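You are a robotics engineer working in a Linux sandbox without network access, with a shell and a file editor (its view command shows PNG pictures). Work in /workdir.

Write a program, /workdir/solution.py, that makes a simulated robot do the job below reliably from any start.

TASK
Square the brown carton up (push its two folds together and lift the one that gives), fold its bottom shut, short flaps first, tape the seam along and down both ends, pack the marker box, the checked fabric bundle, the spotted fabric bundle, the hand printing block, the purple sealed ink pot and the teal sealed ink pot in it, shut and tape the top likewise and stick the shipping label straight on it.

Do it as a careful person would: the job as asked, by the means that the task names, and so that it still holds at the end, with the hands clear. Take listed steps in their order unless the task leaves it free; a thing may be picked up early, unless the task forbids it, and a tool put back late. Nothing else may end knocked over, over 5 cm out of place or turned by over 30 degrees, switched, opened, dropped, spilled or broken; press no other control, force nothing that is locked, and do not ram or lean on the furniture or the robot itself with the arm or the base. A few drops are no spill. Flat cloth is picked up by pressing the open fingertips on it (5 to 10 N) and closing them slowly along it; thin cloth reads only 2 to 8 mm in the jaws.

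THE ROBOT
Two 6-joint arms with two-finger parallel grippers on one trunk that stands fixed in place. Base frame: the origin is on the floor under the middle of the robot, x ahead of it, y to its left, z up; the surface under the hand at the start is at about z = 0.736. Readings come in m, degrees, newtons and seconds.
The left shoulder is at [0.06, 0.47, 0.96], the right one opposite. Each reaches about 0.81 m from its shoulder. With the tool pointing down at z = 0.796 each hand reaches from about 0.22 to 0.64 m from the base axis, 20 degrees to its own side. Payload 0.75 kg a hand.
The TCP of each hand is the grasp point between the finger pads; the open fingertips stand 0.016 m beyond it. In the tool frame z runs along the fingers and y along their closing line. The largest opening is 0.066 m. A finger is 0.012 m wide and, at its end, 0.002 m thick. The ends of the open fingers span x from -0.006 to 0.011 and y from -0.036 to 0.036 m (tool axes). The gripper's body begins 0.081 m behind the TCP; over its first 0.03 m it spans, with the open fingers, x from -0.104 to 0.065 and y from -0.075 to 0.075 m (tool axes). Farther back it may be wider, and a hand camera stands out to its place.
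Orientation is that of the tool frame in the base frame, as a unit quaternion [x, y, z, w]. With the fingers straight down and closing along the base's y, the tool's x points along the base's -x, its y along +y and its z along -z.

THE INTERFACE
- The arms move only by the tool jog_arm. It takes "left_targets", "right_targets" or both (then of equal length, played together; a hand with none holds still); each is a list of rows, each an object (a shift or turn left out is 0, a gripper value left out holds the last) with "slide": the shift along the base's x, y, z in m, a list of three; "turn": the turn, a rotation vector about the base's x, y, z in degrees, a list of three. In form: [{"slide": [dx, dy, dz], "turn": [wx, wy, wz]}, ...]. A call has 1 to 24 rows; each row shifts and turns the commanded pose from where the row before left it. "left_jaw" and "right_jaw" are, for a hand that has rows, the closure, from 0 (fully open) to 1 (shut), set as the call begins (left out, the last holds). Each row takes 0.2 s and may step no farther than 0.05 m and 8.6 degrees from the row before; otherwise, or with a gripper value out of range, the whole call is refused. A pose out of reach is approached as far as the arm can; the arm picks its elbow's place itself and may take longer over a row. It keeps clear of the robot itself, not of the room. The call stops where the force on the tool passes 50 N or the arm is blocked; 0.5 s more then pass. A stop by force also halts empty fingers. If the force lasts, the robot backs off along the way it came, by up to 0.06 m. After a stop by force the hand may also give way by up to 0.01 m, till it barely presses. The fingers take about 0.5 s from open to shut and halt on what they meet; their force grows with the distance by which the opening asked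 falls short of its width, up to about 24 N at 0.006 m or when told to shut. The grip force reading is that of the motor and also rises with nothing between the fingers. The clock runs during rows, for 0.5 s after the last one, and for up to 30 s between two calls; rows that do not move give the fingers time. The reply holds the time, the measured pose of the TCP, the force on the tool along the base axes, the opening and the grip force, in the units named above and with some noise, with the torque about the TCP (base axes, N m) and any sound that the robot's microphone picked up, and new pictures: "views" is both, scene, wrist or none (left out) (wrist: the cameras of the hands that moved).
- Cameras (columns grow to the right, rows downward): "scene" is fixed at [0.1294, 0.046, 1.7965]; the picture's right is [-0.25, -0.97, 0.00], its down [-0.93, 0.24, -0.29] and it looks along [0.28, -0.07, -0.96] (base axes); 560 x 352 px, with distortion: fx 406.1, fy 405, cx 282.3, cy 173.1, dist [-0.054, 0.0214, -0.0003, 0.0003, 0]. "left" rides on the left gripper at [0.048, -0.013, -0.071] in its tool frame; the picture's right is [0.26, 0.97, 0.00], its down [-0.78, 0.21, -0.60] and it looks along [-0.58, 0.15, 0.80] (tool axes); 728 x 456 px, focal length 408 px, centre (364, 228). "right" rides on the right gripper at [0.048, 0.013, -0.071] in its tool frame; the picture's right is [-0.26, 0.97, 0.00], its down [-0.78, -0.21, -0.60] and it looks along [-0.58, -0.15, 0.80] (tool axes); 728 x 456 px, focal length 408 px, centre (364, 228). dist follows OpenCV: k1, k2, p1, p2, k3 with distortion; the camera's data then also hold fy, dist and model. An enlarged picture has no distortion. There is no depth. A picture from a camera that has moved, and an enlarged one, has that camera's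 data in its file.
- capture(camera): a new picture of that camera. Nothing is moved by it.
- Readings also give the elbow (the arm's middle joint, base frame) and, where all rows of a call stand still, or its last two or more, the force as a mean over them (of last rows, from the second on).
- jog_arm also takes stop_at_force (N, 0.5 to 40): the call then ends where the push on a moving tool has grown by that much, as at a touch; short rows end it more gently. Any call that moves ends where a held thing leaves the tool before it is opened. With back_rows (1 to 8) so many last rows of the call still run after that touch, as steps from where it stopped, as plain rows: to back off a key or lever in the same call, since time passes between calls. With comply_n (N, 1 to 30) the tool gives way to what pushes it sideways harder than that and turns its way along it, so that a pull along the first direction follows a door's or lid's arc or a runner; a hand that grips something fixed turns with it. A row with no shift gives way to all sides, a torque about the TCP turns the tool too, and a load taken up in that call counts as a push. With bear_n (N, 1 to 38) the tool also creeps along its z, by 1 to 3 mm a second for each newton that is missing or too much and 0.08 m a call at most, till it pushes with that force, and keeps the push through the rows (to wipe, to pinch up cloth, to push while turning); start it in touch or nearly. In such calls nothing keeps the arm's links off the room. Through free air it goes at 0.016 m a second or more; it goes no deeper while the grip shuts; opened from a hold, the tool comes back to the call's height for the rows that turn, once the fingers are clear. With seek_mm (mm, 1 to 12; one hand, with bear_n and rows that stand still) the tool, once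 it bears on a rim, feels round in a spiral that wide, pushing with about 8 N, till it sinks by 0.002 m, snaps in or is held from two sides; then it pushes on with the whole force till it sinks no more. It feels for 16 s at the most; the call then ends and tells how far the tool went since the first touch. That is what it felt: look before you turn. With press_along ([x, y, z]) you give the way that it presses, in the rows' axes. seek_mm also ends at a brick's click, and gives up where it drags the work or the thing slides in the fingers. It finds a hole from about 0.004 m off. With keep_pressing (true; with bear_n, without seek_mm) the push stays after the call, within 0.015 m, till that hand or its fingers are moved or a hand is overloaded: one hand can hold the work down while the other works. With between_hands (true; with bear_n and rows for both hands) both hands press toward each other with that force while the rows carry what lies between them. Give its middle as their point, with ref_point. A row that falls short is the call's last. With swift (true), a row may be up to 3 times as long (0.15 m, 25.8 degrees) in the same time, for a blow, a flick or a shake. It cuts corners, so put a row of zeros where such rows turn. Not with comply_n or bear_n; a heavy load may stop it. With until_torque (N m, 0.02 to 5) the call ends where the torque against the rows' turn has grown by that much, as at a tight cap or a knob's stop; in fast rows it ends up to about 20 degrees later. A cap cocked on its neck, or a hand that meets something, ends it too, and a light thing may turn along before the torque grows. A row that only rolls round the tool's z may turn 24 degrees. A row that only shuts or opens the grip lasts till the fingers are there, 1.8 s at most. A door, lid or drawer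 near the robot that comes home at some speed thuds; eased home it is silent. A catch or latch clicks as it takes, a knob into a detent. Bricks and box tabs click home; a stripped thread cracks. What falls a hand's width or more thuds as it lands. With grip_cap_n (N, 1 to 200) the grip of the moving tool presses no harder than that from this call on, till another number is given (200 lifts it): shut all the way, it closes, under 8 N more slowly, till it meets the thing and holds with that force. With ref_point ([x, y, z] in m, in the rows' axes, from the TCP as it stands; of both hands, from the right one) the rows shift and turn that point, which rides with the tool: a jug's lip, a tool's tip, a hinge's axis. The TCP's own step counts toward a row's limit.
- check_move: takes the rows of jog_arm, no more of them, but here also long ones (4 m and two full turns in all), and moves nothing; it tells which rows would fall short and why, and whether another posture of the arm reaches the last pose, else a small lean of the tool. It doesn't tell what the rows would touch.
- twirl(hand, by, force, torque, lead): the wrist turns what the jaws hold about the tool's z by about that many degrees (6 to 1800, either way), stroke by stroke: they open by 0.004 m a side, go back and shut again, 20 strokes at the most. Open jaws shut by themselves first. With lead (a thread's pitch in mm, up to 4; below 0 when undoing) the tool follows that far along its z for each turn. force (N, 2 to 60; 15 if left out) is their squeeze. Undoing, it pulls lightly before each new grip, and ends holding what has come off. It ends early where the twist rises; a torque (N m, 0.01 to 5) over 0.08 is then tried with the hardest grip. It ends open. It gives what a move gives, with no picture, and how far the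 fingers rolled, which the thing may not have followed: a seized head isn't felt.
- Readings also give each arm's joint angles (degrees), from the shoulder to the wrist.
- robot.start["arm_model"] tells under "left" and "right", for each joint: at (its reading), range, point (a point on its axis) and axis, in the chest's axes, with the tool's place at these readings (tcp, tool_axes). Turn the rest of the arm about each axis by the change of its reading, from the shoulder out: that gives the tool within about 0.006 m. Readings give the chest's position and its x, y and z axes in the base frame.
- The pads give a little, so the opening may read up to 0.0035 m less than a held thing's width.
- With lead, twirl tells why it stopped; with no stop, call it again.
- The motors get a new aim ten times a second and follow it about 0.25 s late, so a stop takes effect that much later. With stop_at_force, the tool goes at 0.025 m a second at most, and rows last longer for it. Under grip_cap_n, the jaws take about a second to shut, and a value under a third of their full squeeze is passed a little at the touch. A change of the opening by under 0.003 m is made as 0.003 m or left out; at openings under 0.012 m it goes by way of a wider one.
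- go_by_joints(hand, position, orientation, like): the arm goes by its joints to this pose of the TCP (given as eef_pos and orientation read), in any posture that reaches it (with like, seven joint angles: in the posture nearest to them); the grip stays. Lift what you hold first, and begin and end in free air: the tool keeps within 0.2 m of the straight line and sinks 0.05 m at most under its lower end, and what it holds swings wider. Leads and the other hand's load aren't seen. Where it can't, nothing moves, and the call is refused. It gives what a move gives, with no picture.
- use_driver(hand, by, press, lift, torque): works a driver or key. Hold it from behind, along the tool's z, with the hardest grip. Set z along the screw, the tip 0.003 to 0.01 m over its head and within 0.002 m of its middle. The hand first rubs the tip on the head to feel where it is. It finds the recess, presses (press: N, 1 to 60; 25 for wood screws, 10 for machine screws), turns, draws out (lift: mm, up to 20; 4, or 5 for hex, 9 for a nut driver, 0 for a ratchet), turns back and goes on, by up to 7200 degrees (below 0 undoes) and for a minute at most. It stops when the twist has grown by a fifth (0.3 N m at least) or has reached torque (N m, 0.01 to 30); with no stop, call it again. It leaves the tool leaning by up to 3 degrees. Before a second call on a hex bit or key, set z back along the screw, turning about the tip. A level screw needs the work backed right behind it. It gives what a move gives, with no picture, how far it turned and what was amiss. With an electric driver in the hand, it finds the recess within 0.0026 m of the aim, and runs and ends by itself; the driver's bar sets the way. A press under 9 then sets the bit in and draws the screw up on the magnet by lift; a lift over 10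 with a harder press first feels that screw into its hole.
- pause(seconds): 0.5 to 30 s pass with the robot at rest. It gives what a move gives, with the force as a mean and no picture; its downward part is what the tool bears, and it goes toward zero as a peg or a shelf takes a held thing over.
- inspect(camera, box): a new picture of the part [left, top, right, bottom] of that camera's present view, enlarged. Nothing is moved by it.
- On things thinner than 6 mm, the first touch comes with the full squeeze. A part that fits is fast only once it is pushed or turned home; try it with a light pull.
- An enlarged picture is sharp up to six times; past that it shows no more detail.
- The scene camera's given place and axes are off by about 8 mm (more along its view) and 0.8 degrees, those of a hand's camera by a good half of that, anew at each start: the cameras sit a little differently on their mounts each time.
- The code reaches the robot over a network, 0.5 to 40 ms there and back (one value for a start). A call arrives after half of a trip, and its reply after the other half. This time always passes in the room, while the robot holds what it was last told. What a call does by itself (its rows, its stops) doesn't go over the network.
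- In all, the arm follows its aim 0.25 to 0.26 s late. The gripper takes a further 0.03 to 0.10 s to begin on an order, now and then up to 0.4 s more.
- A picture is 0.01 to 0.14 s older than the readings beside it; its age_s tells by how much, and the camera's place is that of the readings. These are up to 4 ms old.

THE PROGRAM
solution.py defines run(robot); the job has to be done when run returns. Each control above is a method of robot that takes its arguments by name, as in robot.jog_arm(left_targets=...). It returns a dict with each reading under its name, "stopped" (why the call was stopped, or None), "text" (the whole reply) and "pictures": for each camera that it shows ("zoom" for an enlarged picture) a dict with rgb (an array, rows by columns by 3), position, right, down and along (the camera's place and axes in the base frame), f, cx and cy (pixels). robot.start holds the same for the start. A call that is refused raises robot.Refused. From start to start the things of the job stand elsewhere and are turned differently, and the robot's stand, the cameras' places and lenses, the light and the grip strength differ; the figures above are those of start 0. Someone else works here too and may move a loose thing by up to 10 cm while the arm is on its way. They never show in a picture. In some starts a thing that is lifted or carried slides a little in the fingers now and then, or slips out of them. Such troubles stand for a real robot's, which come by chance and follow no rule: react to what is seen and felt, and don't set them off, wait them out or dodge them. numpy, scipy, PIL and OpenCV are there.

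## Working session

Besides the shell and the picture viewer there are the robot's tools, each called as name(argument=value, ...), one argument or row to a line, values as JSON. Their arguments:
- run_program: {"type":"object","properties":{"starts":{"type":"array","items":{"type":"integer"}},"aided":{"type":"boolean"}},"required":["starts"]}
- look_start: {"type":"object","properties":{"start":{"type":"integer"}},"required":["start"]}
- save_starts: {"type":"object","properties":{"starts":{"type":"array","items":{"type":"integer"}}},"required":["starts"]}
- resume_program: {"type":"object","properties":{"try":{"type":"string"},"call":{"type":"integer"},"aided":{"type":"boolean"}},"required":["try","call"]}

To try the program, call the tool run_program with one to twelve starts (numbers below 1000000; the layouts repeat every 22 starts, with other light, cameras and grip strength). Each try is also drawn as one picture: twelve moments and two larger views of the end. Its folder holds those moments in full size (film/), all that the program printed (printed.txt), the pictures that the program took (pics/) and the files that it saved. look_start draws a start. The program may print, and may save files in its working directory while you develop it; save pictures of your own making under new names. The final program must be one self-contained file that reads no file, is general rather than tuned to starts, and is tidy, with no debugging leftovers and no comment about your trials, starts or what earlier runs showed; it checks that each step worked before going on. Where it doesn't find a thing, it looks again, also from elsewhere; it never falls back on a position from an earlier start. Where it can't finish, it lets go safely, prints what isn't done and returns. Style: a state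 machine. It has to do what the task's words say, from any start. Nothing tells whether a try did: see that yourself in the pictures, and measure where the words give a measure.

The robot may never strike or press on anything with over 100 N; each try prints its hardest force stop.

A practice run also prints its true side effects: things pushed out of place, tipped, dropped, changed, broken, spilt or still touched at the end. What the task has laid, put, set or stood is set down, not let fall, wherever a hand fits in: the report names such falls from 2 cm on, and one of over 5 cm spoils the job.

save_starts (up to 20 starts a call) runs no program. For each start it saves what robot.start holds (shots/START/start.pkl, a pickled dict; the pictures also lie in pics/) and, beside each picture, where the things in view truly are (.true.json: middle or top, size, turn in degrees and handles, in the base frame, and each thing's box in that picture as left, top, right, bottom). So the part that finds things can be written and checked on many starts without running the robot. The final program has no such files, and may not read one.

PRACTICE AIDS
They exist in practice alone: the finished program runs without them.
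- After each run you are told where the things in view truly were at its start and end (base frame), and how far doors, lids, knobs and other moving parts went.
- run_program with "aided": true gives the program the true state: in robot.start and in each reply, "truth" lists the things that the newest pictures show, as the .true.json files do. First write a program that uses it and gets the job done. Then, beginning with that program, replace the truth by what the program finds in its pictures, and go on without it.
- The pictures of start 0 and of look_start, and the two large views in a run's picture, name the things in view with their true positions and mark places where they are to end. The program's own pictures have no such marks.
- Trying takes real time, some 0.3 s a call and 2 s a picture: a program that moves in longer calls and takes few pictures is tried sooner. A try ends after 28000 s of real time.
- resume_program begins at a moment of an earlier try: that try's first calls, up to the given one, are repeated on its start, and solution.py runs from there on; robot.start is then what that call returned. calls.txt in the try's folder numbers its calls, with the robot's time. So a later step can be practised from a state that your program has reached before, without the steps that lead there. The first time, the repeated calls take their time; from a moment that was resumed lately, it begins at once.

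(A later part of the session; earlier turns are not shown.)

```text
truly, at the end (base frame, m): brown carton middle [0.365, -0.116, 0.874], turned -39.0 degrees; marker box middle [0.631, 0.24, 0.748], turned -97.0 degrees; checked fabric bundle middle [0.379, 0.318, 0.754], turned -88.0 degrees; spotted fabric bundle middle [0.524, 0.31, 0.754], turned -88.0 degrees; hand printing block middle [0.529, 0.21, 0.759], turned -85.0 degrees; sealed ink pot middle [0.349, 0.219, 0.758], turned -73.0 degrees; sealed ink pot middle [0.439, 0.215, 0.758], turned -73.0 degrees; shipping label middle [0.413, -0.515, 0.813], turned -93.0 degrees; brown carton left bottom flap middle [0.359, 0.0, 0.921], turned to 90.0 degrees (shut 90.0, open 0.0); brown carton back bottom flap middle [0.448, -0.016, 0.925], turned to 90.3 degrees (shut 90.0, open 0.0); brown carton front bottom flap middle [0.392, -0.083, 0.925], turned to 90.3 degrees (shut 90.0, open 0.0); brown carton left wall middle [0.326, 0.027, 0.874], turned to 89.5 degrees (shut 90.0, open 0.0); brown carton back wall middle [0.476, 0.018, 0.874], turned to 90.5 degrees (shut 90.0, open 0.0); brown carton right bottom flap middle [0.482, -0.099, 0.921], turned to 90.0 degrees (shut 90.0, open 0.0); brown carton left top flap middle [0.325, 0.028, 0.784], turned to -1.2 degrees (shut 90.0, open 0.0); brown carton right wall middle [0.515, -0.126, 0.874], turned to 89.5 degrees (shut 90.0, open 0.0)
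truly, parts that move: brown carton back bottom flap turns from 90 (shut) to 0 (open) degrees: 0 at the start, -10.8 to 90.3 on the way, 90.3 at the end; brown carton back wall turns from 90 (shut) to 0 (open) degrees: 178 at the start, 45 to 178 on the way, 90.5 at the end; brown carton front bottom flap turns from 90 (shut) to 0 (open) degrees: 0 at the start, -1.5 to 90.3 on the way, 90.3 at the end; brown carton left bottom flap turns from 90 (shut) to 0 (open) degrees: 0 at the start, 0 to 91.7 on the way, 90 at the end; brown carton left wall turns from 90 (shut) to 0 (open) degrees: 2 at the start, 2 to 135 on the way, 89.5 at the end; brown carton back top flap turns from 90 (shut) to 0 (open) degrees: 0 at the start, -0.9 to 1.3 on the way, -0.3 at the end; brown carton front top flap turns from 90 (shut) to 0 (open) degrees: 0 at the start, -0.4 to 3 on the way, 3 at the end; brown carton right wall turns from 90 (shut) to 0 (open) degrees: 2 at the start, 2 to 135 on the way, 89.5 at the end

start 14: the program ran to its end; ended at 334 s after 224 calls; force stops 0; side effects: kit carton back bottom is still touched; kit carton front bottom is still touched; picture: runs/113_start14/film.png
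truly, at the start (base frame, m): brown carton middle [0.394, 0.055, 0.732], turned -79.0 degrees; marker box middle [0.598, 0.288, 0.74], turned -90.0 degrees; brown carton inside top [0.35, 0.047, 0.819], turned -79.0 degrees; checked fabric bundle middle [0.323, 0.401, 0.746], turned -91.0 degrees; spotted fabric bundle middle [0.456, 0.374, 0.746], turned -105.0 degrees; hand printing block middle [0.506, 0.279, 0.752], turned -73.0 degrees; sealed ink pot middle [0.312, 0.257, 0.751], turned -92.0 degrees; sealed ink pot middle [0.402, 0.264, 0.751], turned -65.0 degrees; shipping label middle [0.498, -0.502, 0.805], turned -89.0 degrees; tissue paper pack middle [0.519, 0.576, 0.745], turned -83.0 degrees; brown carton back bottom flap middle [0.334, -0.129, 0.742], turned to 0.0 degrees (shut 90.0, open 0.0); brown carton front bottom flap middle [0.302, 0.038, 0.732], turned to 0.0 degrees (shut 90.0, open 0.0); brown carton left bottom flap middle [0.299, 0.073, 0.739], turned to 0.0 degrees (shut 90.0, open 0.0); brown carton back wall middle [0.426, -0.112, 0.742], turned to 178.0 degrees (shut 90.0, open 0.0); brown carton left wall middle [0.387, 0.09, 0.739], turned to 2.0 degrees (shut 90.0, open 0.0); brown carton left top flap middle [0.476, 0.107, 0.739], turned to 0.0 degrees (shut 90.0, open 0.0)
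truly, at the end (base frame, m): brown carton middle [0.35, -0.112, 0.867], turned -39.0 degrees; marker box middle [0.598, 0.288, 0.74], turned -90.0 degrees; checked fabric bundle middle [0.323, 0.401, 0.746], turned -91.0 degrees; spotted fabric bundle middle [0.456, 0.374, 0.746], turned -105.0 degrees; hand printing block middle [0.506, 0.279, 0.752], turned -73.0 degrees; sealed ink pot middle [0.312, 0.257, 0.751], turned -92.0 degrees; sealed ink pot middle [0.402, 0.264, 0.751], turned -65.0 degrees; shipping label middle [0.498, -0.502, 0.805], turned -89.0 degrees; brown carton left bottom flap middle [0.345, 0.002, 0.913], turned to 90.0 degrees (shut 90.0, open 0.0); brown carton back bottom flap middle [0.437, -0.014, 0.917], turned to 90.3 degrees (shut 90.0, open 0.0); brown carton front bottom flap middle [0.377, -0.078, 0.917], turned to 90.3 degrees (shut 90.0, open 0.0); brown carton left wall middle [0.312, 0.03, 0.867], turned to 87.9 degrees (shut 90.0, open 0.0); brown carton back wall middle [0.464, 0.02, 0.867], turned to 92.1 degrees (shut 90.0, open 0.0); brown carton right bottom flap middle [0.469, -0.094, 0.913], turned to 90.0 degrees (shut 90.0, open 0.0); brown carton left top flap middle [0.311, 0.031, 0.777], turned to -1.3 degrees (shut 90.0, open 0.0); brown carton back top flap middle [0.464, 0.019, 0.773], turned to 0.3 degrees (shut 90.0, open 0.0)
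truly, parts that move: brown carton back bottom flap turns from 90 (shut) to 0 (open) degrees: 0 at the start, -8.7 to 90.3 on the way, 90.3 at the end; brown carton front bottom flap turns from 90 (shut) to 0 (open) degrees: 0 at the start, -1.9 to 90.3 on the way, 90.3 at the end; brown carton left bottom flap turns from 90 (shut) to 0 (open) degrees: 0 at the start, 0 to 90 on the way, 90 at the end; brown carton back wall turns from 90 (shut) to 0 (open) degrees: 178 at the start, 45 to 178 on the way, 92.1 at the end; brown carton left wall turns from 90 (shut) to 0 (open) degrees: 2 at the start, 2 to 135 on the way, 87.9 at the end; brown carton left top flap turns from 90 (shut) to 0 (open) degrees: 0 at the start, -1.3 to 0.2 on the way, -1.3 at the end; brown carton back top flap turns from 90 (shut) to 0 (open) degrees: 0 at the start, -1 to 1.2 on the way, 0.3 at the end; brown carton right wall turns from 90 (shut) to 0 (open) degrees: 2 at the start, 2 to 135 on the way, 87.9 at the end

start 16: the program ran to its end; ended at 303 s after 196 calls; force stops 0; side effects: kit carton back bottom is still touched; kit carton front bottom is still touched; picture: runs/113_start16/film.png
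truly, at the start (base frame, m): brown carton middle [0.451, 0.045, 0.735], turned -92.0 degrees; marker box middle [0.633, 0.264, 0.743], turned -96.0 degrees; brown carton inside top [0.407, 0.046, 0.821], turned -92.0 degrees; checked fabric bundle middle [0.381, 0.337, 0.749], turned -87.0 degrees; spotted fabric bundle middle [0.526, 0.332, 0.749], turned -87.0 degrees; hand printing block middle [0.532, 0.232, 0.754], turned -84.0 degrees; sealed ink pot middle [0.352, 0.238, 0.753], turned -72.0 degrees; sealed ink pot middle [0.442, 0.235, 0.753], turned -72.0 degrees; shipping label middle [0.429, -0.495, 0.808], turned -92.0 degrees; brown carton back bottom flap middle [0.352, -0.122, 0.744], turned to 0.0 degrees (shut 90.0, open 0.0); brown carton front bottom flap middle [0.358, 0.048, 0.735], turned to 0.0 degrees (shut 90.0, open 0.0); brown carton left bottom flap middle [0.363, 0.082, 0.741], turned to 0.0 degrees (shut 90.0, open 0.0); brown carton back wall middle [0.446, -0.125, 0.744], turned to 178.0 degrees (shut 90.0, open 0.0); brown carton left wall middle [0.452, 0.08, 0.741], turned to 2.0 degrees (shut 90.0, open 0.0); tissue paper pack middle [0.587, 0.525, 0.748], turned -90.0 degrees; brown carton back top flap middle [0.54, -0.128, 0.744], turned to 0.0 degrees (shut 90.0, open 0.0)
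truly, at the end (base frame, m): brown carton middle [0.362, -0.118, 0.869], turned -38.0 degrees; marker box middle [0.633, 0.264, 0.743], turned -96.0 degrees; checked fabric bundle middle [0.381, 0.337, 0.749], turned -87.0 degrees; spotted fabric bundle middle [0.526, 0.332, 0.749], turned -87.0 degrees; hand printing block middle [0.532, 0.232, 0.754], turned -84.0 degrees; sealed ink pot middle [0.352, 0.238, 0.753], turned -72.0 degrees; sealed ink pot middle [0.442, 0.235, 0.753], turned -72.0 degrees; shipping label middle [0.429, -0.495, 0.808], turned -92.0 degrees; brown carton left bottom flap middle [0.355, -0.003, 0.916], turned to 90.0 degrees (shut 90.0, open 0.0); brown carton back bottom flap middle [0.445, -0.018, 0.92], turned to 90.3 degrees (shut 90.0, open 0.0); brown carton front bottom flap middle [0.389, -0.084, 0.92], turned to 90.3 degrees (shut 90.0, open 0.0); brown carton left wall middle [0.321, 0.025, 0.869], turned to 89.0 degrees (shut 90.0, open 0.0); brown carton back wall middle [0.472, 0.016, 0.869], turned to 91.0 degrees (shut 90.0, open 0.0); brown carton right bottom flap middle [0.479, -0.099, 0.916], turned to 90.0 degrees (shut 90.0, open 0.0); brown carton left top flap middle [0.321, 0.025, 0.779], turned to -1.2 degrees (shut 90.0, open 0.0); brown carton back top flap middle [0.472, 0.017, 0.775], turned to -0.4 degrees (shut 90.0, open 0.0)
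truly, parts that move: brown carton back bottom flap turns from 90 (shut) to 0 (open) degrees: 0 at the start, -9.2 to 90.3 on the way, 90.3 at the end; brown carton front bottom flap turns from 90 (shut) to 0 (open) degrees: 0 at the start, -2 to 90.3 on the way, 90.3 at the end; brown carton left bottom flap turns from 90 (shut) to 0 (open) degrees: 0 at the start, 0 to 93.1 on the way, 90 at the end; brown carton back wall turns from 90 (shut) to 0 (open) degrees: 178 at the start, 45 to 178 on the way, 91 at the end; brown carton left wall turns from 90 (shut) to 0 (open) degrees: 2 at the start, 2 to 135 on the way, 89 at the end; brown carton back top flap turns from 90 (shut) to 0 (open) degrees: 0 at the start, -0.8 to 1.3 on the way, -0.4 at the end; brown carton front top flap turns from 90 (shut) to 0 (open) degrees: 0 at the start, -0.2 to 1.4 on the way, 0.2 at the end; brown carton right wall turns from 90 (shut) to 0 (open) degrees: 2 at the start, 2 to 135 on the way, 89 at the end

start 19: the program ran to its end; ended at 350 s after 233 calls; force stops 0; side effects: kit carton back bottom is still touched; kit carton front bottom is still touched; picture: runs/113_start19/film.png
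truly, at the start (base frame, m): brown carton middle [0.453, 0.072, 0.745], turned -89.0 degrees; marker box middle [0.623, 0.301, 0.753], turned -93.0 degrees; brown carton inside top [0.408, 0.071, 0.832], turned -89.0 degrees; checked fabric bundle middle [0.367, 0.36, 0.759], turned -84.0 degrees; spotted fabric bundle middle [0.512, 0.363, 0.759], turned -84.0 degrees; hand printing block middle [0.524, 0.264, 0.765], turned -81.0 degrees; sealed ink pot middle [0.344, 0.26, 0.764], turned -69.0 degrees; sealed ink pot middle [0.434, 0.262, 0.764], turned -69.0 degrees; shipping label middle [0.459, -0.468, 0.818], turned -89.0 degrees; brown carton back bottom flap middle [0.362, -0.1, 0.755], turned to 0.0 degrees (shut 90.0, open 0.0); brown carton front bottom flap middle [0.359, 0.07, 0.745], turned to 0.0 degrees (shut 90.0, open 0.0); brown carton left bottom flap middle [0.362, 0.105, 0.752], turned to 0.0 degrees (shut 90.0, open 0.0); brown carton back wall middle [0.456, -0.098, 0.755], turned to 178.0 degrees (shut 90.0, open 0.0); brown carton left wall middle [0.452, 0.107, 0.752], turned to 2.0 degrees (shut 90.0, open 0.0); brown carton back top flap middle [0.55, -0.096, 0.755], turned to 0.0 degrees (shut 90.0, open 0.0); brown carton front top flap middle [0.547, 0.074, 0.745], turned to 0.0 degrees (shut 90.0, open 0.0)
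truly, at the end (base frame, m): brown carton middle [0.365, -0.113, 0.88], turned -37.0 degrees; marker box middle [0.623, 0.301, 0.753], turned -93.0 degrees; brown carton inside top [0.418, -0.044, 0.924], turned -37.0 degrees; checked fabric bundle middle [0.367, 0.36, 0.759], turned -84.0 degrees; spotted fabric bundle middle [0.512, 0.363, 0.759], turned -84.0 degrees; hand printing block middle [0.524, 0.264, 0.765], turned -81.0 degrees; sealed ink pot middle [0.344, 0.26, 0.764], turned -69.0 degrees; sealed ink pot middle [0.434, 0.262, 0.764], turned -69.0 degrees; shipping label middle [0.459, -0.468, 0.818], turned -89.0 degrees; brown carton left bottom flap middle [0.357, 0.0, 0.926], turned to 90.0 degrees (shut 90.0, open 0.0); brown carton back bottom flap middle [0.449, -0.013, 0.93], turned to 90.3 degrees (shut 90.0, open 0.0); brown carton front bottom flap middle [0.391, -0.079, 0.93], turned to 90.3 degrees (shut 90.0, open 0.0); brown carton left wall middle [0.323, 0.028, 0.88], turned to 87.7 degrees (shut 90.0, open 0.0); brown carton back wall middle [0.475, 0.021, 0.88], turned to 92.3 degrees (shut 90.0, open 0.0); brown carton right bottom flap middle [0.484, -0.092, 0.926], turned to 90.0 degrees (shut 90.0, open 0.0); brown carton left top flap middle [0.322, 0.028, 0.79], turned to -1.1 degrees (shut 90.0, open 0.0)
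truly, parts that move: brown carton back bottom flap turns from 90 (shut) to 0 (open) degrees: 0 at the start, -10.2 to 90.3 on the way, 90.3 at the end; brown carton front bottom flap turns from 90 (shut) to 0 (open) degrees: 0 at the start, -1.3 to 90.3 on the way, 90.3 at the end; brown carton left bottom flap turns from 90 (shut) to 0 (open) degrees: 0 at the start, 0 to 93.2 on the way, 90 at the end; brown carton back wall turns from 90 (shut) to 0 (open) degrees: 178 at the start, 45 to 178 on the way, 92.3 at the end; brown carton left wall turns from 90 (shut) to 0 (open) degrees: 2 at the start, 2 to 135 on the way, 87.7 at the end; brown carton back top flap turns from 90 (shut) to 0 (open) degrees: 0 at the start, -0.8 to 1.1 on the way, 1.1 at the end; brown carton front top flap turns from 90 (shut) to 0 (open) degrees: 0 at the start, -3.6 to 0.3 on the way, 0.2 at the end; brown carton right bottom flap turns from 90 (shut) to 0 (open) degrees: -0 at the start, -1.1 to 93.3 on the way, 90 at the end

start 10: the program ran to its end; ended at 342 s after 235 calls; force stops 0; side effects: kit carton back bottom is still touched; kit carton front bottom is still touched; picture: runs/113_start10/film.png
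truly, at the start (base frame, m): brown carton middle [0.443, 0.031, 0.739], turned -107.0 degrees; marker box middle [0.637, 0.218, 0.747], turned -102.0 degrees; brown carton inside top [0.4, 0.044, 0.826], turned -107.0 degrees; checked fabric bundle middle [0.402, 0.354, 0.753], turned -82.0 degrees; spotted fabric bundle middle [0.523, 0.313, 0.753], turned -118.0 degrees; hand printing block middle [0.521, 0.216, 0.759], turned -76.0 degrees; sealed ink pot middle [0.352, 0.238, 0.758], turned -95.0 degrees; sealed ink pot middle [0.438, 0.216, 0.758], turned -79.0 degrees; shipping label middle [0.402, -0.558, 0.812], turned -87.0 degrees; brown carton back bottom flap middle [0.304, -0.105, 0.749], turned to 0.0 degrees (shut 90.0, open 0.0); brown carton back wall middle [0.394, -0.132, 0.749], turned to 178.0 degrees (shut 90.0, open 0.0); brown carton front bottom flap middle [0.353, 0.058, 0.739], turned to 0.0 degrees (shut 90.0, open 0.0); brown carton back top flap middle [0.484, -0.159, 0.749], turned to 0.0 degrees (shut 90.0, open 0.0); brown carton left bottom flap middle [0.367, 0.09, 0.746], turned to 0.0 degrees (shut 90.0, open 0.0); brown carton left wall middle [0.453, 0.064, 0.746], turned to 2.0 degrees (shut 90.0, open 0.0); brown carton front top flap middle [0.533, 0.004, 0.739], turned to 0.0 degrees (shut 90.0, open 0.0)
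truly, at the end (base frame, m): brown carton middle [0.364, -0.113, 0.874], turned -38.0 degrees; marker box middle [0.637, 0.218, 0.747], turned -102.0 degrees; brown carton inside top [0.417, -0.044, 0.918], turned -38.0 degrees; checked fabric bundle middle [0.402, 0.354, 0.753], turned -82.0 degrees; spotted fabric bundle middle [0.523, 0.313, 0.753], turned -118.0 degrees; hand printing block middle [0.521, 0.216, 0.759], turned -76.0 degrees; sealed ink pot middle [0.352, 0.238, 0.758], turned -95.0 degrees; sealed ink pot middle [0.438, 0.216, 0.758], turned -79.0 degrees; shipping label middle [0.402, -0.558, 0.812], turned -87.0 degrees; brown carton left bottom flap middle [0.356, 0.002, 0.92], turned to 90.0 degrees (shut 90.0, open 0.0); brown carton back bottom flap middle [0.447, -0.012, 0.924], turned to 90.3 degrees (shut 90.0, open 0.0); brown carton front bottom flap middle [0.391, -0.079, 0.924], turned to 90.3 degrees (shut 90.0, open 0.0); brown carton left wall middle [0.323, 0.029, 0.874], turned to 88.6 degrees (shut 90.0, open 0.0); brown carton back wall middle [0.474, 0.022, 0.874], turned to 91.4 degrees (shut 90.0, open 0.0); brown carton right bottom flap middle [0.482, -0.093, 0.92], turned to 90.0 degrees (shut 90.0, open 0.0); brown carton left top flap middle [0.322, 0.03, 0.784], turned to -1.2 degrees (shut 90.0, open 0.0)
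truly, parts that move: brown carton back bottom flap turns from 90 (shut) to 0 (open) degrees: 0 at the start, -11.3 to 90.3 on the way, 90.3 at the end; brown carton back wall turns from 90 (shut) to 0 (open) degrees: 178 at the start, 45 to 178 on the way, 91.4 at the end; brown carton front bottom flap turns from 90 (shut) to 0 (open) degrees: 0 at the start, -2.3 to 90.3 on the way, 90.3 at the end; brown carton back top flap turns from 90 (shut) to 0 (open) degrees: 0 at the start, -0.8 to 0.8 on the way, 0.8 at the end; brown carton left bottom flap turns from 90 (shut) to 0 (open) degrees: 0 at the start, 0 to 92.8 on the way, 90 at the end; brown carton left wall turns from 90 (shut) to 0 (open) degrees: 2 at the start, 2 to 135 on the way, 88.6 at the end; brown carton front top flap turns from 90 (shut) to 0 (open) degrees: 0 at the start, -1.9 to 0.2 on the way, -0 at the end; brown carton right top flap turns from 90 (shut) to 0 (open) degrees: -0 at the start, -0 to 1.1 on the way, 1.1 at the end
```

```bash
cd /workdir; cat > dev/sum.sh <<'EOF'
#!/bin/bash
# sum.sh run : troubles of each start
for d in /workdir/runs/$1_start*; do echo "-- ${d##*start}"; grep -nE '^[a-z_]+: |NOTE|Traceback|Error|done' $d/dev.txt | cut -c1-${2:-120}; done
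EOF
chmod +x dev/sum.sh; dev/sum.sh 113
```

```text
-- 10
9:square_up: the folds do not give
34:Traceback (most recent call last):
50:TypeError: DevJob.stands_at() takes 2 positional arguments but 3 were given
-- 13
27:Traceback (most recent call last):
43:TypeError: DevJob.stands_at() takes 2 positional arguments but 3 were given
-- 14
8:line_up: the carton is not between the hands
33:Traceback (most recent call last):
49:TypeError: DevJob.stands_at() takes 2 positional arguments but 3 were given
-- 15
27:Traceback (most recent call last):
43:TypeError: DevJob.stands_at() takes 2 positional arguments but 3 were given
-- 16
27:Traceback (most recent call last):
43:TypeError: DevJob.stands_at() takes 2 positional arguments but 3 were given
-- 18
27:Traceback (most recent call last):
43:TypeError: DevJob.stands_at() takes 2 positional arguments but 3 were given
-- 19
9:square_up: the folds do not give
34:Traceback (most recent call last):
50:TypeError: DevJob.stands_at() takes 2 positional arguments but 3 were given
-- 3
27:Traceback (most recent call last):
43:TypeError: DevJob.stands_at() takes 2 positional arguments but 3 were given
-- 5
27:Traceback (most recent call last):
43:TypeError: DevJob.stands_at() takes 2 positional arguments but 3 were given
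-- 7
27:Traceback (most recent call last):
43:TypeError: DevJob.stands_at() takes 2 positional arguments but 3 were given
```

```bash
cd /workdir && cat dev/jobhooks.py && cat dev/mk.sh && wc -l src/*.py
```

```text
import pickle, glob, traceback
np.set_printoptions(precision=4,suppress=True,linewidth=200)
LOG=[]; RESUME=None; STOP=None; SNAPS=(); BASE=[0]
import builtins
def print(*a,**k):
    with open('dev.txt','a') as f: builtins.print(*a,file=f,**k)
def N(): return BASE[0]+len(LOG)
_call=Rig.call
def _logged(self,control,**kw):
    try: r=_call(self,control,**kw)
    except Trouble:
        LOG.append(dict(n=N()+1,name=control,kw=kw,r={},pics={})); raise
    LOG.append(dict(n=N()+1,name=control,kw=kw,goal={a.name:a.goal_q for a in self.arms},q={a.name:a.q for a in self.arms},push={a.name:a.push for a in self.arms},
        r={k:v for k,v in r.items() if k!='pictures'},pics={k:{a:b for a,b in v.items() if a!='rgb'} for k,v in (r.get('pictures') or {}).items()}))
    if r.get('stopped'): print(N(),'STOPPED',r['stopped'][:100])
    for line in r.get('text','').split('\n'):
        if ('heard' in line and 'rip' not in line and 'snap' not in line) or 'short' in line: print(N(),'NOTE',line[:170])
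    return r
Rig.call=_logged
VIEWS={}
_view=Rig.view_of
def _viewed(self,picture,arm=None):
    v=_view(self,picture,arm)
    if picture is not self.scene_picture and v.tint is not None:
        VIEWS[N()]=dict(pic={k:x for k,x in picture.items() if k!='rgb'},png=cv2.imencode('.png',v.rgb)[1],pose=tuple(v.pose),tint=v.tint,cam=arm.name if arm else 'zoom')
    return v
Rig.view_of=_viewed
LASTFIT=[None]; _fit=fit
def fit(*a,**k): LASTFIT[0]=_fit(*a,**k); return LASTFIT[0]
_sc=seam_contrast
def seam_contrast(*a):
    c=_sc(*a); print(f'      contrast {c.min():.2f} {np.median(c):.2f}'); return c
def truths():
    for e in LOG[::-1]:
        if e['r'].get('truth'): return e['r']['truth']
    return []
def truth(name):
    for e in LOG[::-1]:
        for t in e['r'].get('truth') or []:
            if t['name']==name: return t
def wall():
    w=[x['now'] if 'back' not in x['name'] else 180-x['now'] for x in truths() if x['name'].endswith('wall')]; return w[0] if w else None
def flapstate(): return ' '.join(f"{x['name'].split()[2][0]}{x['name'].split()[3][0]}{x['now']:.0f}" for x in truths() if 'flap' in x['name'] and abs(x['now'])>2.5 and abs(x['now']-90)>0.7)
def cstat(job,tag=''):
    t=truth('brown carton'); c=job.carton
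    if not t: return
    mine=min((c.pose.at(*(s*(HALF_WIDE*heading(c.corner-90)+X*BOARD/2)+UP*(c.rim-WALL/2))) for s in (1,-1)),key=lambda p:norm(p-t['centre']))
    print(f"   {N()} {tag} seen {c.pose.p[:2].round(3)} {bearing(c.pose.R[:,1])-90:.0f} th {c.corner:.0f}/{wall() and round(wall())} err {np.round((mine-t['centre'])*1000)} {wrap(bearing(c.pose.R[:,1])-t['yaw'],180):.1f} t{t['tilt']} {flapstate()}")
def show(job,tag,*arms):
    for a in arms or job.rig.arms:
        print(f'   {N()} {tag} {a.name[0]}',a.q.round(),'e',np.round((a.pose.p-a.goal.p)*1000,1),'F',np.round(job.rig.reply[a.name+'_ft_force']),'op',round(a.opening*1000,1))
def snap(job,name,centre=None,radius=0.24):
    v=job.rig.overlook(np.asarray(job.carton.middle if centre is None else centre,float),radius); cv2.imwrite(f's{N():03d}_{name}.png',v.rgb[:,:,::-1]); return v
def wsnap(job,name,arm):
    v=job.rig.look(arm); cv2.imwrite(f's{N():03d}_{name}.png',v.rgb[:,:,::-1]); return v
def lab(job,tag,arm=None):
    if arm: wsnap(job,'lw_'+tag,arm)
    B=job.label_place if job.right.goal.p[1]>-0.25 or tag=='done' else job.label.pose
    snap(job,'l_'+tag,B.p,0.12); t=truth('shipping label')
    print('  ',N(),tag,np.round(B.local(t['centre'])*1000),round(wrap(t['yaw']+90-B.yaw,180)),t['tilt'],np.round((np.array(t['foot_top_z'])-B.p[2])*1000),'op',job.right.opening,'e',np.round((job.right.pose.p-job.right.goal.p)@B.R*1000))
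def drawn(v,pieces,col=(0,255,255)):
    im=v.rgb.copy(); cv2.drawContours(im,cv2.findContours(outline(v,pieces),1,2)[0],-1,col,1); return im
class _P(pickle.Pickler):
    def persistent_id(s,o):
        if o is ROBOT: return 'ROBOT'
        if isinstance(o,type) and globals().get(o.__name__) is o and o is not Counter: return o.__name__
class _U(pickle.Unpickler):
    def persistent_load(s,n): return globals()[n]
class DevJob(Job):
    def step(self,state):
        name=state.__name__; self.count=getattr(self,'count',Counter()); key=f'{name}{self.count[name] or ""}'
        with open(f'state_{key}.pkl','wb') as f: _P(f).dump((N(),name,self.__dict__))
        self.count[name]+=1
        print(f'== {N()} {key} t={self.rig.reply["clock"]:.0f} k={self.crease_strength:.2f}')
        if STOP and key in STOP.split(): return None
        after=super().step(state)
        if SNAPS=='all' or name in SNAPS or after is None:
            if self.carton: snap(self,key); print('      ',flapstate())
        return after
    def see_carton(self,*a,**k):
        try: return super().see_carton(*a,**k)
        finally: cstat(self)
    def see_lying_carton(self,*a,**k):
        try: return super().see_lying_carton(*a,**k)
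        finally: cstat(self)
    def see_flat_carton(self,*a,**k):
        try: return super().see_flat_carton(*a,**k)
        finally: cstat(self)
    def check_carton(self,view,pieces):
        region=outline(view,pieces); print(f'      card {share(view,CARD,region):.2f} table {share(view,("table",),region):.3f}',end=''); super().check_carton(view,pieces)
    def see_gun_in_hand(self):
        super().see_gun_in_hand(); t=truth('red tape gun')
        if t: print('   gun err',np.round((self.right.pose.then(self.gun_in_hand).local(t['centre'])-(-0.1415,0.0505,-0.002))*1000),t['tilt'])
    def confirm(self,thing,v,*a):
        p=thing.refine([v],thing.pose)
        ts=[t for t in truths() if t['name'][-7:]==thing.name[-7:]]; t=min(ts,key=lambda t:norm(t['centre']-p.p),default=None); off=vec(-0.1415,0.0505,0)*(thing is self.gun)
        if t: print('   ',thing.name[:6],'scene',((thing.pose.local(t['centre'])-off)*1000).round()[:2],round(wrap(thing.pose.yaw-t['yaw'],90)),'hand',((p.local(t['centre'])-off)*1000).round()[:2],round(wrap(p.yaw-t['yaw'],90)),f'sh {share(v,thing.colours,outline(v,thing.at(p))):.2f}')
        super().confirm(thing,v,*a)
    def confirm_carton(self,*a):
        try: super().confirm_carton(*a)
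        finally: print('    cc',(LASTFIT[0]*(1000,1000,1)).round(1))
    def see_label_in_hand(self):
        try: return super().see_label_in_hand()
        finally: print('    lh',(LASTFIT[0]*(1000,1000,1)).round(1))
    def check_label(self):
        try: return super().check_label()
        finally: lab(self,'done')
    def stow_good(self):
        after=super().stow_good(); self.rig.overlook(self.carton.middle,0.2)
        print('    in:',*[f"{t['name'][:4]} {(self.carton.pose.local(t['centre'])*1000).round()} {t.get('tilt')}" for t in truths() if 'carton' not in t['name'] and np.abs(self.carton.pose.local(t['centre'])).max()<0.12],flapstate())
        return after
    def lay_tape(self,*a):
        n=N(); s=self.rig.sounds['snap']
        try: super().lay_tape(*a)
        finally: print(f'   {a[0]} rips {self.rips[a[0]]} snaps {self.rig.sounds["snap"]-s} calls {N()-n}',(self.carton.lid.local(self.right.pose.at(*self.gun_in_hand.p))*1000).round())
    def stands_at(self,site):
        print(f'      site off {norm(level(self.carton.pose.p-site.p))*1000:.0f} {self.carton.pose.yaw-site.yaw:.0f}'); return super().stands_at(site)
    def press_lid(self,arm):
        try: super().press_lid(arm)
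        finally: print(f'      lid {arm.name[0]} lag',(arm.lag()*1000).round())
    def feel_table(self,poses):
        t=self.table; super().feel_table(poses); print(f"   table seen {t:.4f} felt {self.left.table:.4f} {self.right.table:.4f} edge {self.edge.p[0]:.3f} {self.edge.yaw:.0f}")
def run(robot):
    global ROBOT,RESUME
    ROBOT=robot
    try:
        if RESUME:
            if isinstance(RESUME,list):
                def off(r):
                    d=_U(open(f'/workdir/runs/{r[0]}/state_{r[1]}.pkl','rb')).load()[2]['rig'].reply
                    return sum(norm(np.subtract(d[k],robot.start[k])) for k in ('left_eef_pos','right_eef_pos'))+0.0005*abs(d['clock']-robot.start['clock'])
                RESUME=min(RESUME,key=off); print(RESUME)
            job=DevJob.__new__(DevJob)
            BASE[0],name,d=_U(open(f'/workdir/runs/{RESUME[0]}/state_{RESUME[1]}.pkl','rb')).load(); d.setdefault('levered',name in ('carry_over','fold_front','fold_back')); d['gun'].pieces=tape_gun().pieces; job.__dict__.update(d)
            if 'patch' in globals(): patch(job)
            state=getattr(job,RESUME[2] if len(RESUME)>2 else name)
            while state: state=job.step(state)
        else: job=DevJob(robot); job.run()
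        with open('state_end.pkl','wb') as f: _P(f).dump((N(),'end',job.__dict__))
        print('end',N())
    except Exception: print(traceback.format_exc()[-900:])
    finally: pickle.dump(LOG,open('log.pkl','wb')); pickle.dump(VIEWS,open('views.pkl','wb'))
#!/bin/bash
# mk.sh 'python config lines' [extra files]
cd /workdir/dev; c="$1"; shift; (cat ../src/*.py jobhooks.py "$@"; echo; echo "$c") > ../solution.py; python3 -m py_compile ../solution.py
   225 src/10_geometry.py
   330 src/20_rig.py
   164 src/30_calibration.py
   125 src/40_sight.py
    86 src/45_things.py
   181 src/50_carton.py
  1127 src/60_job.py
  2238 total
```

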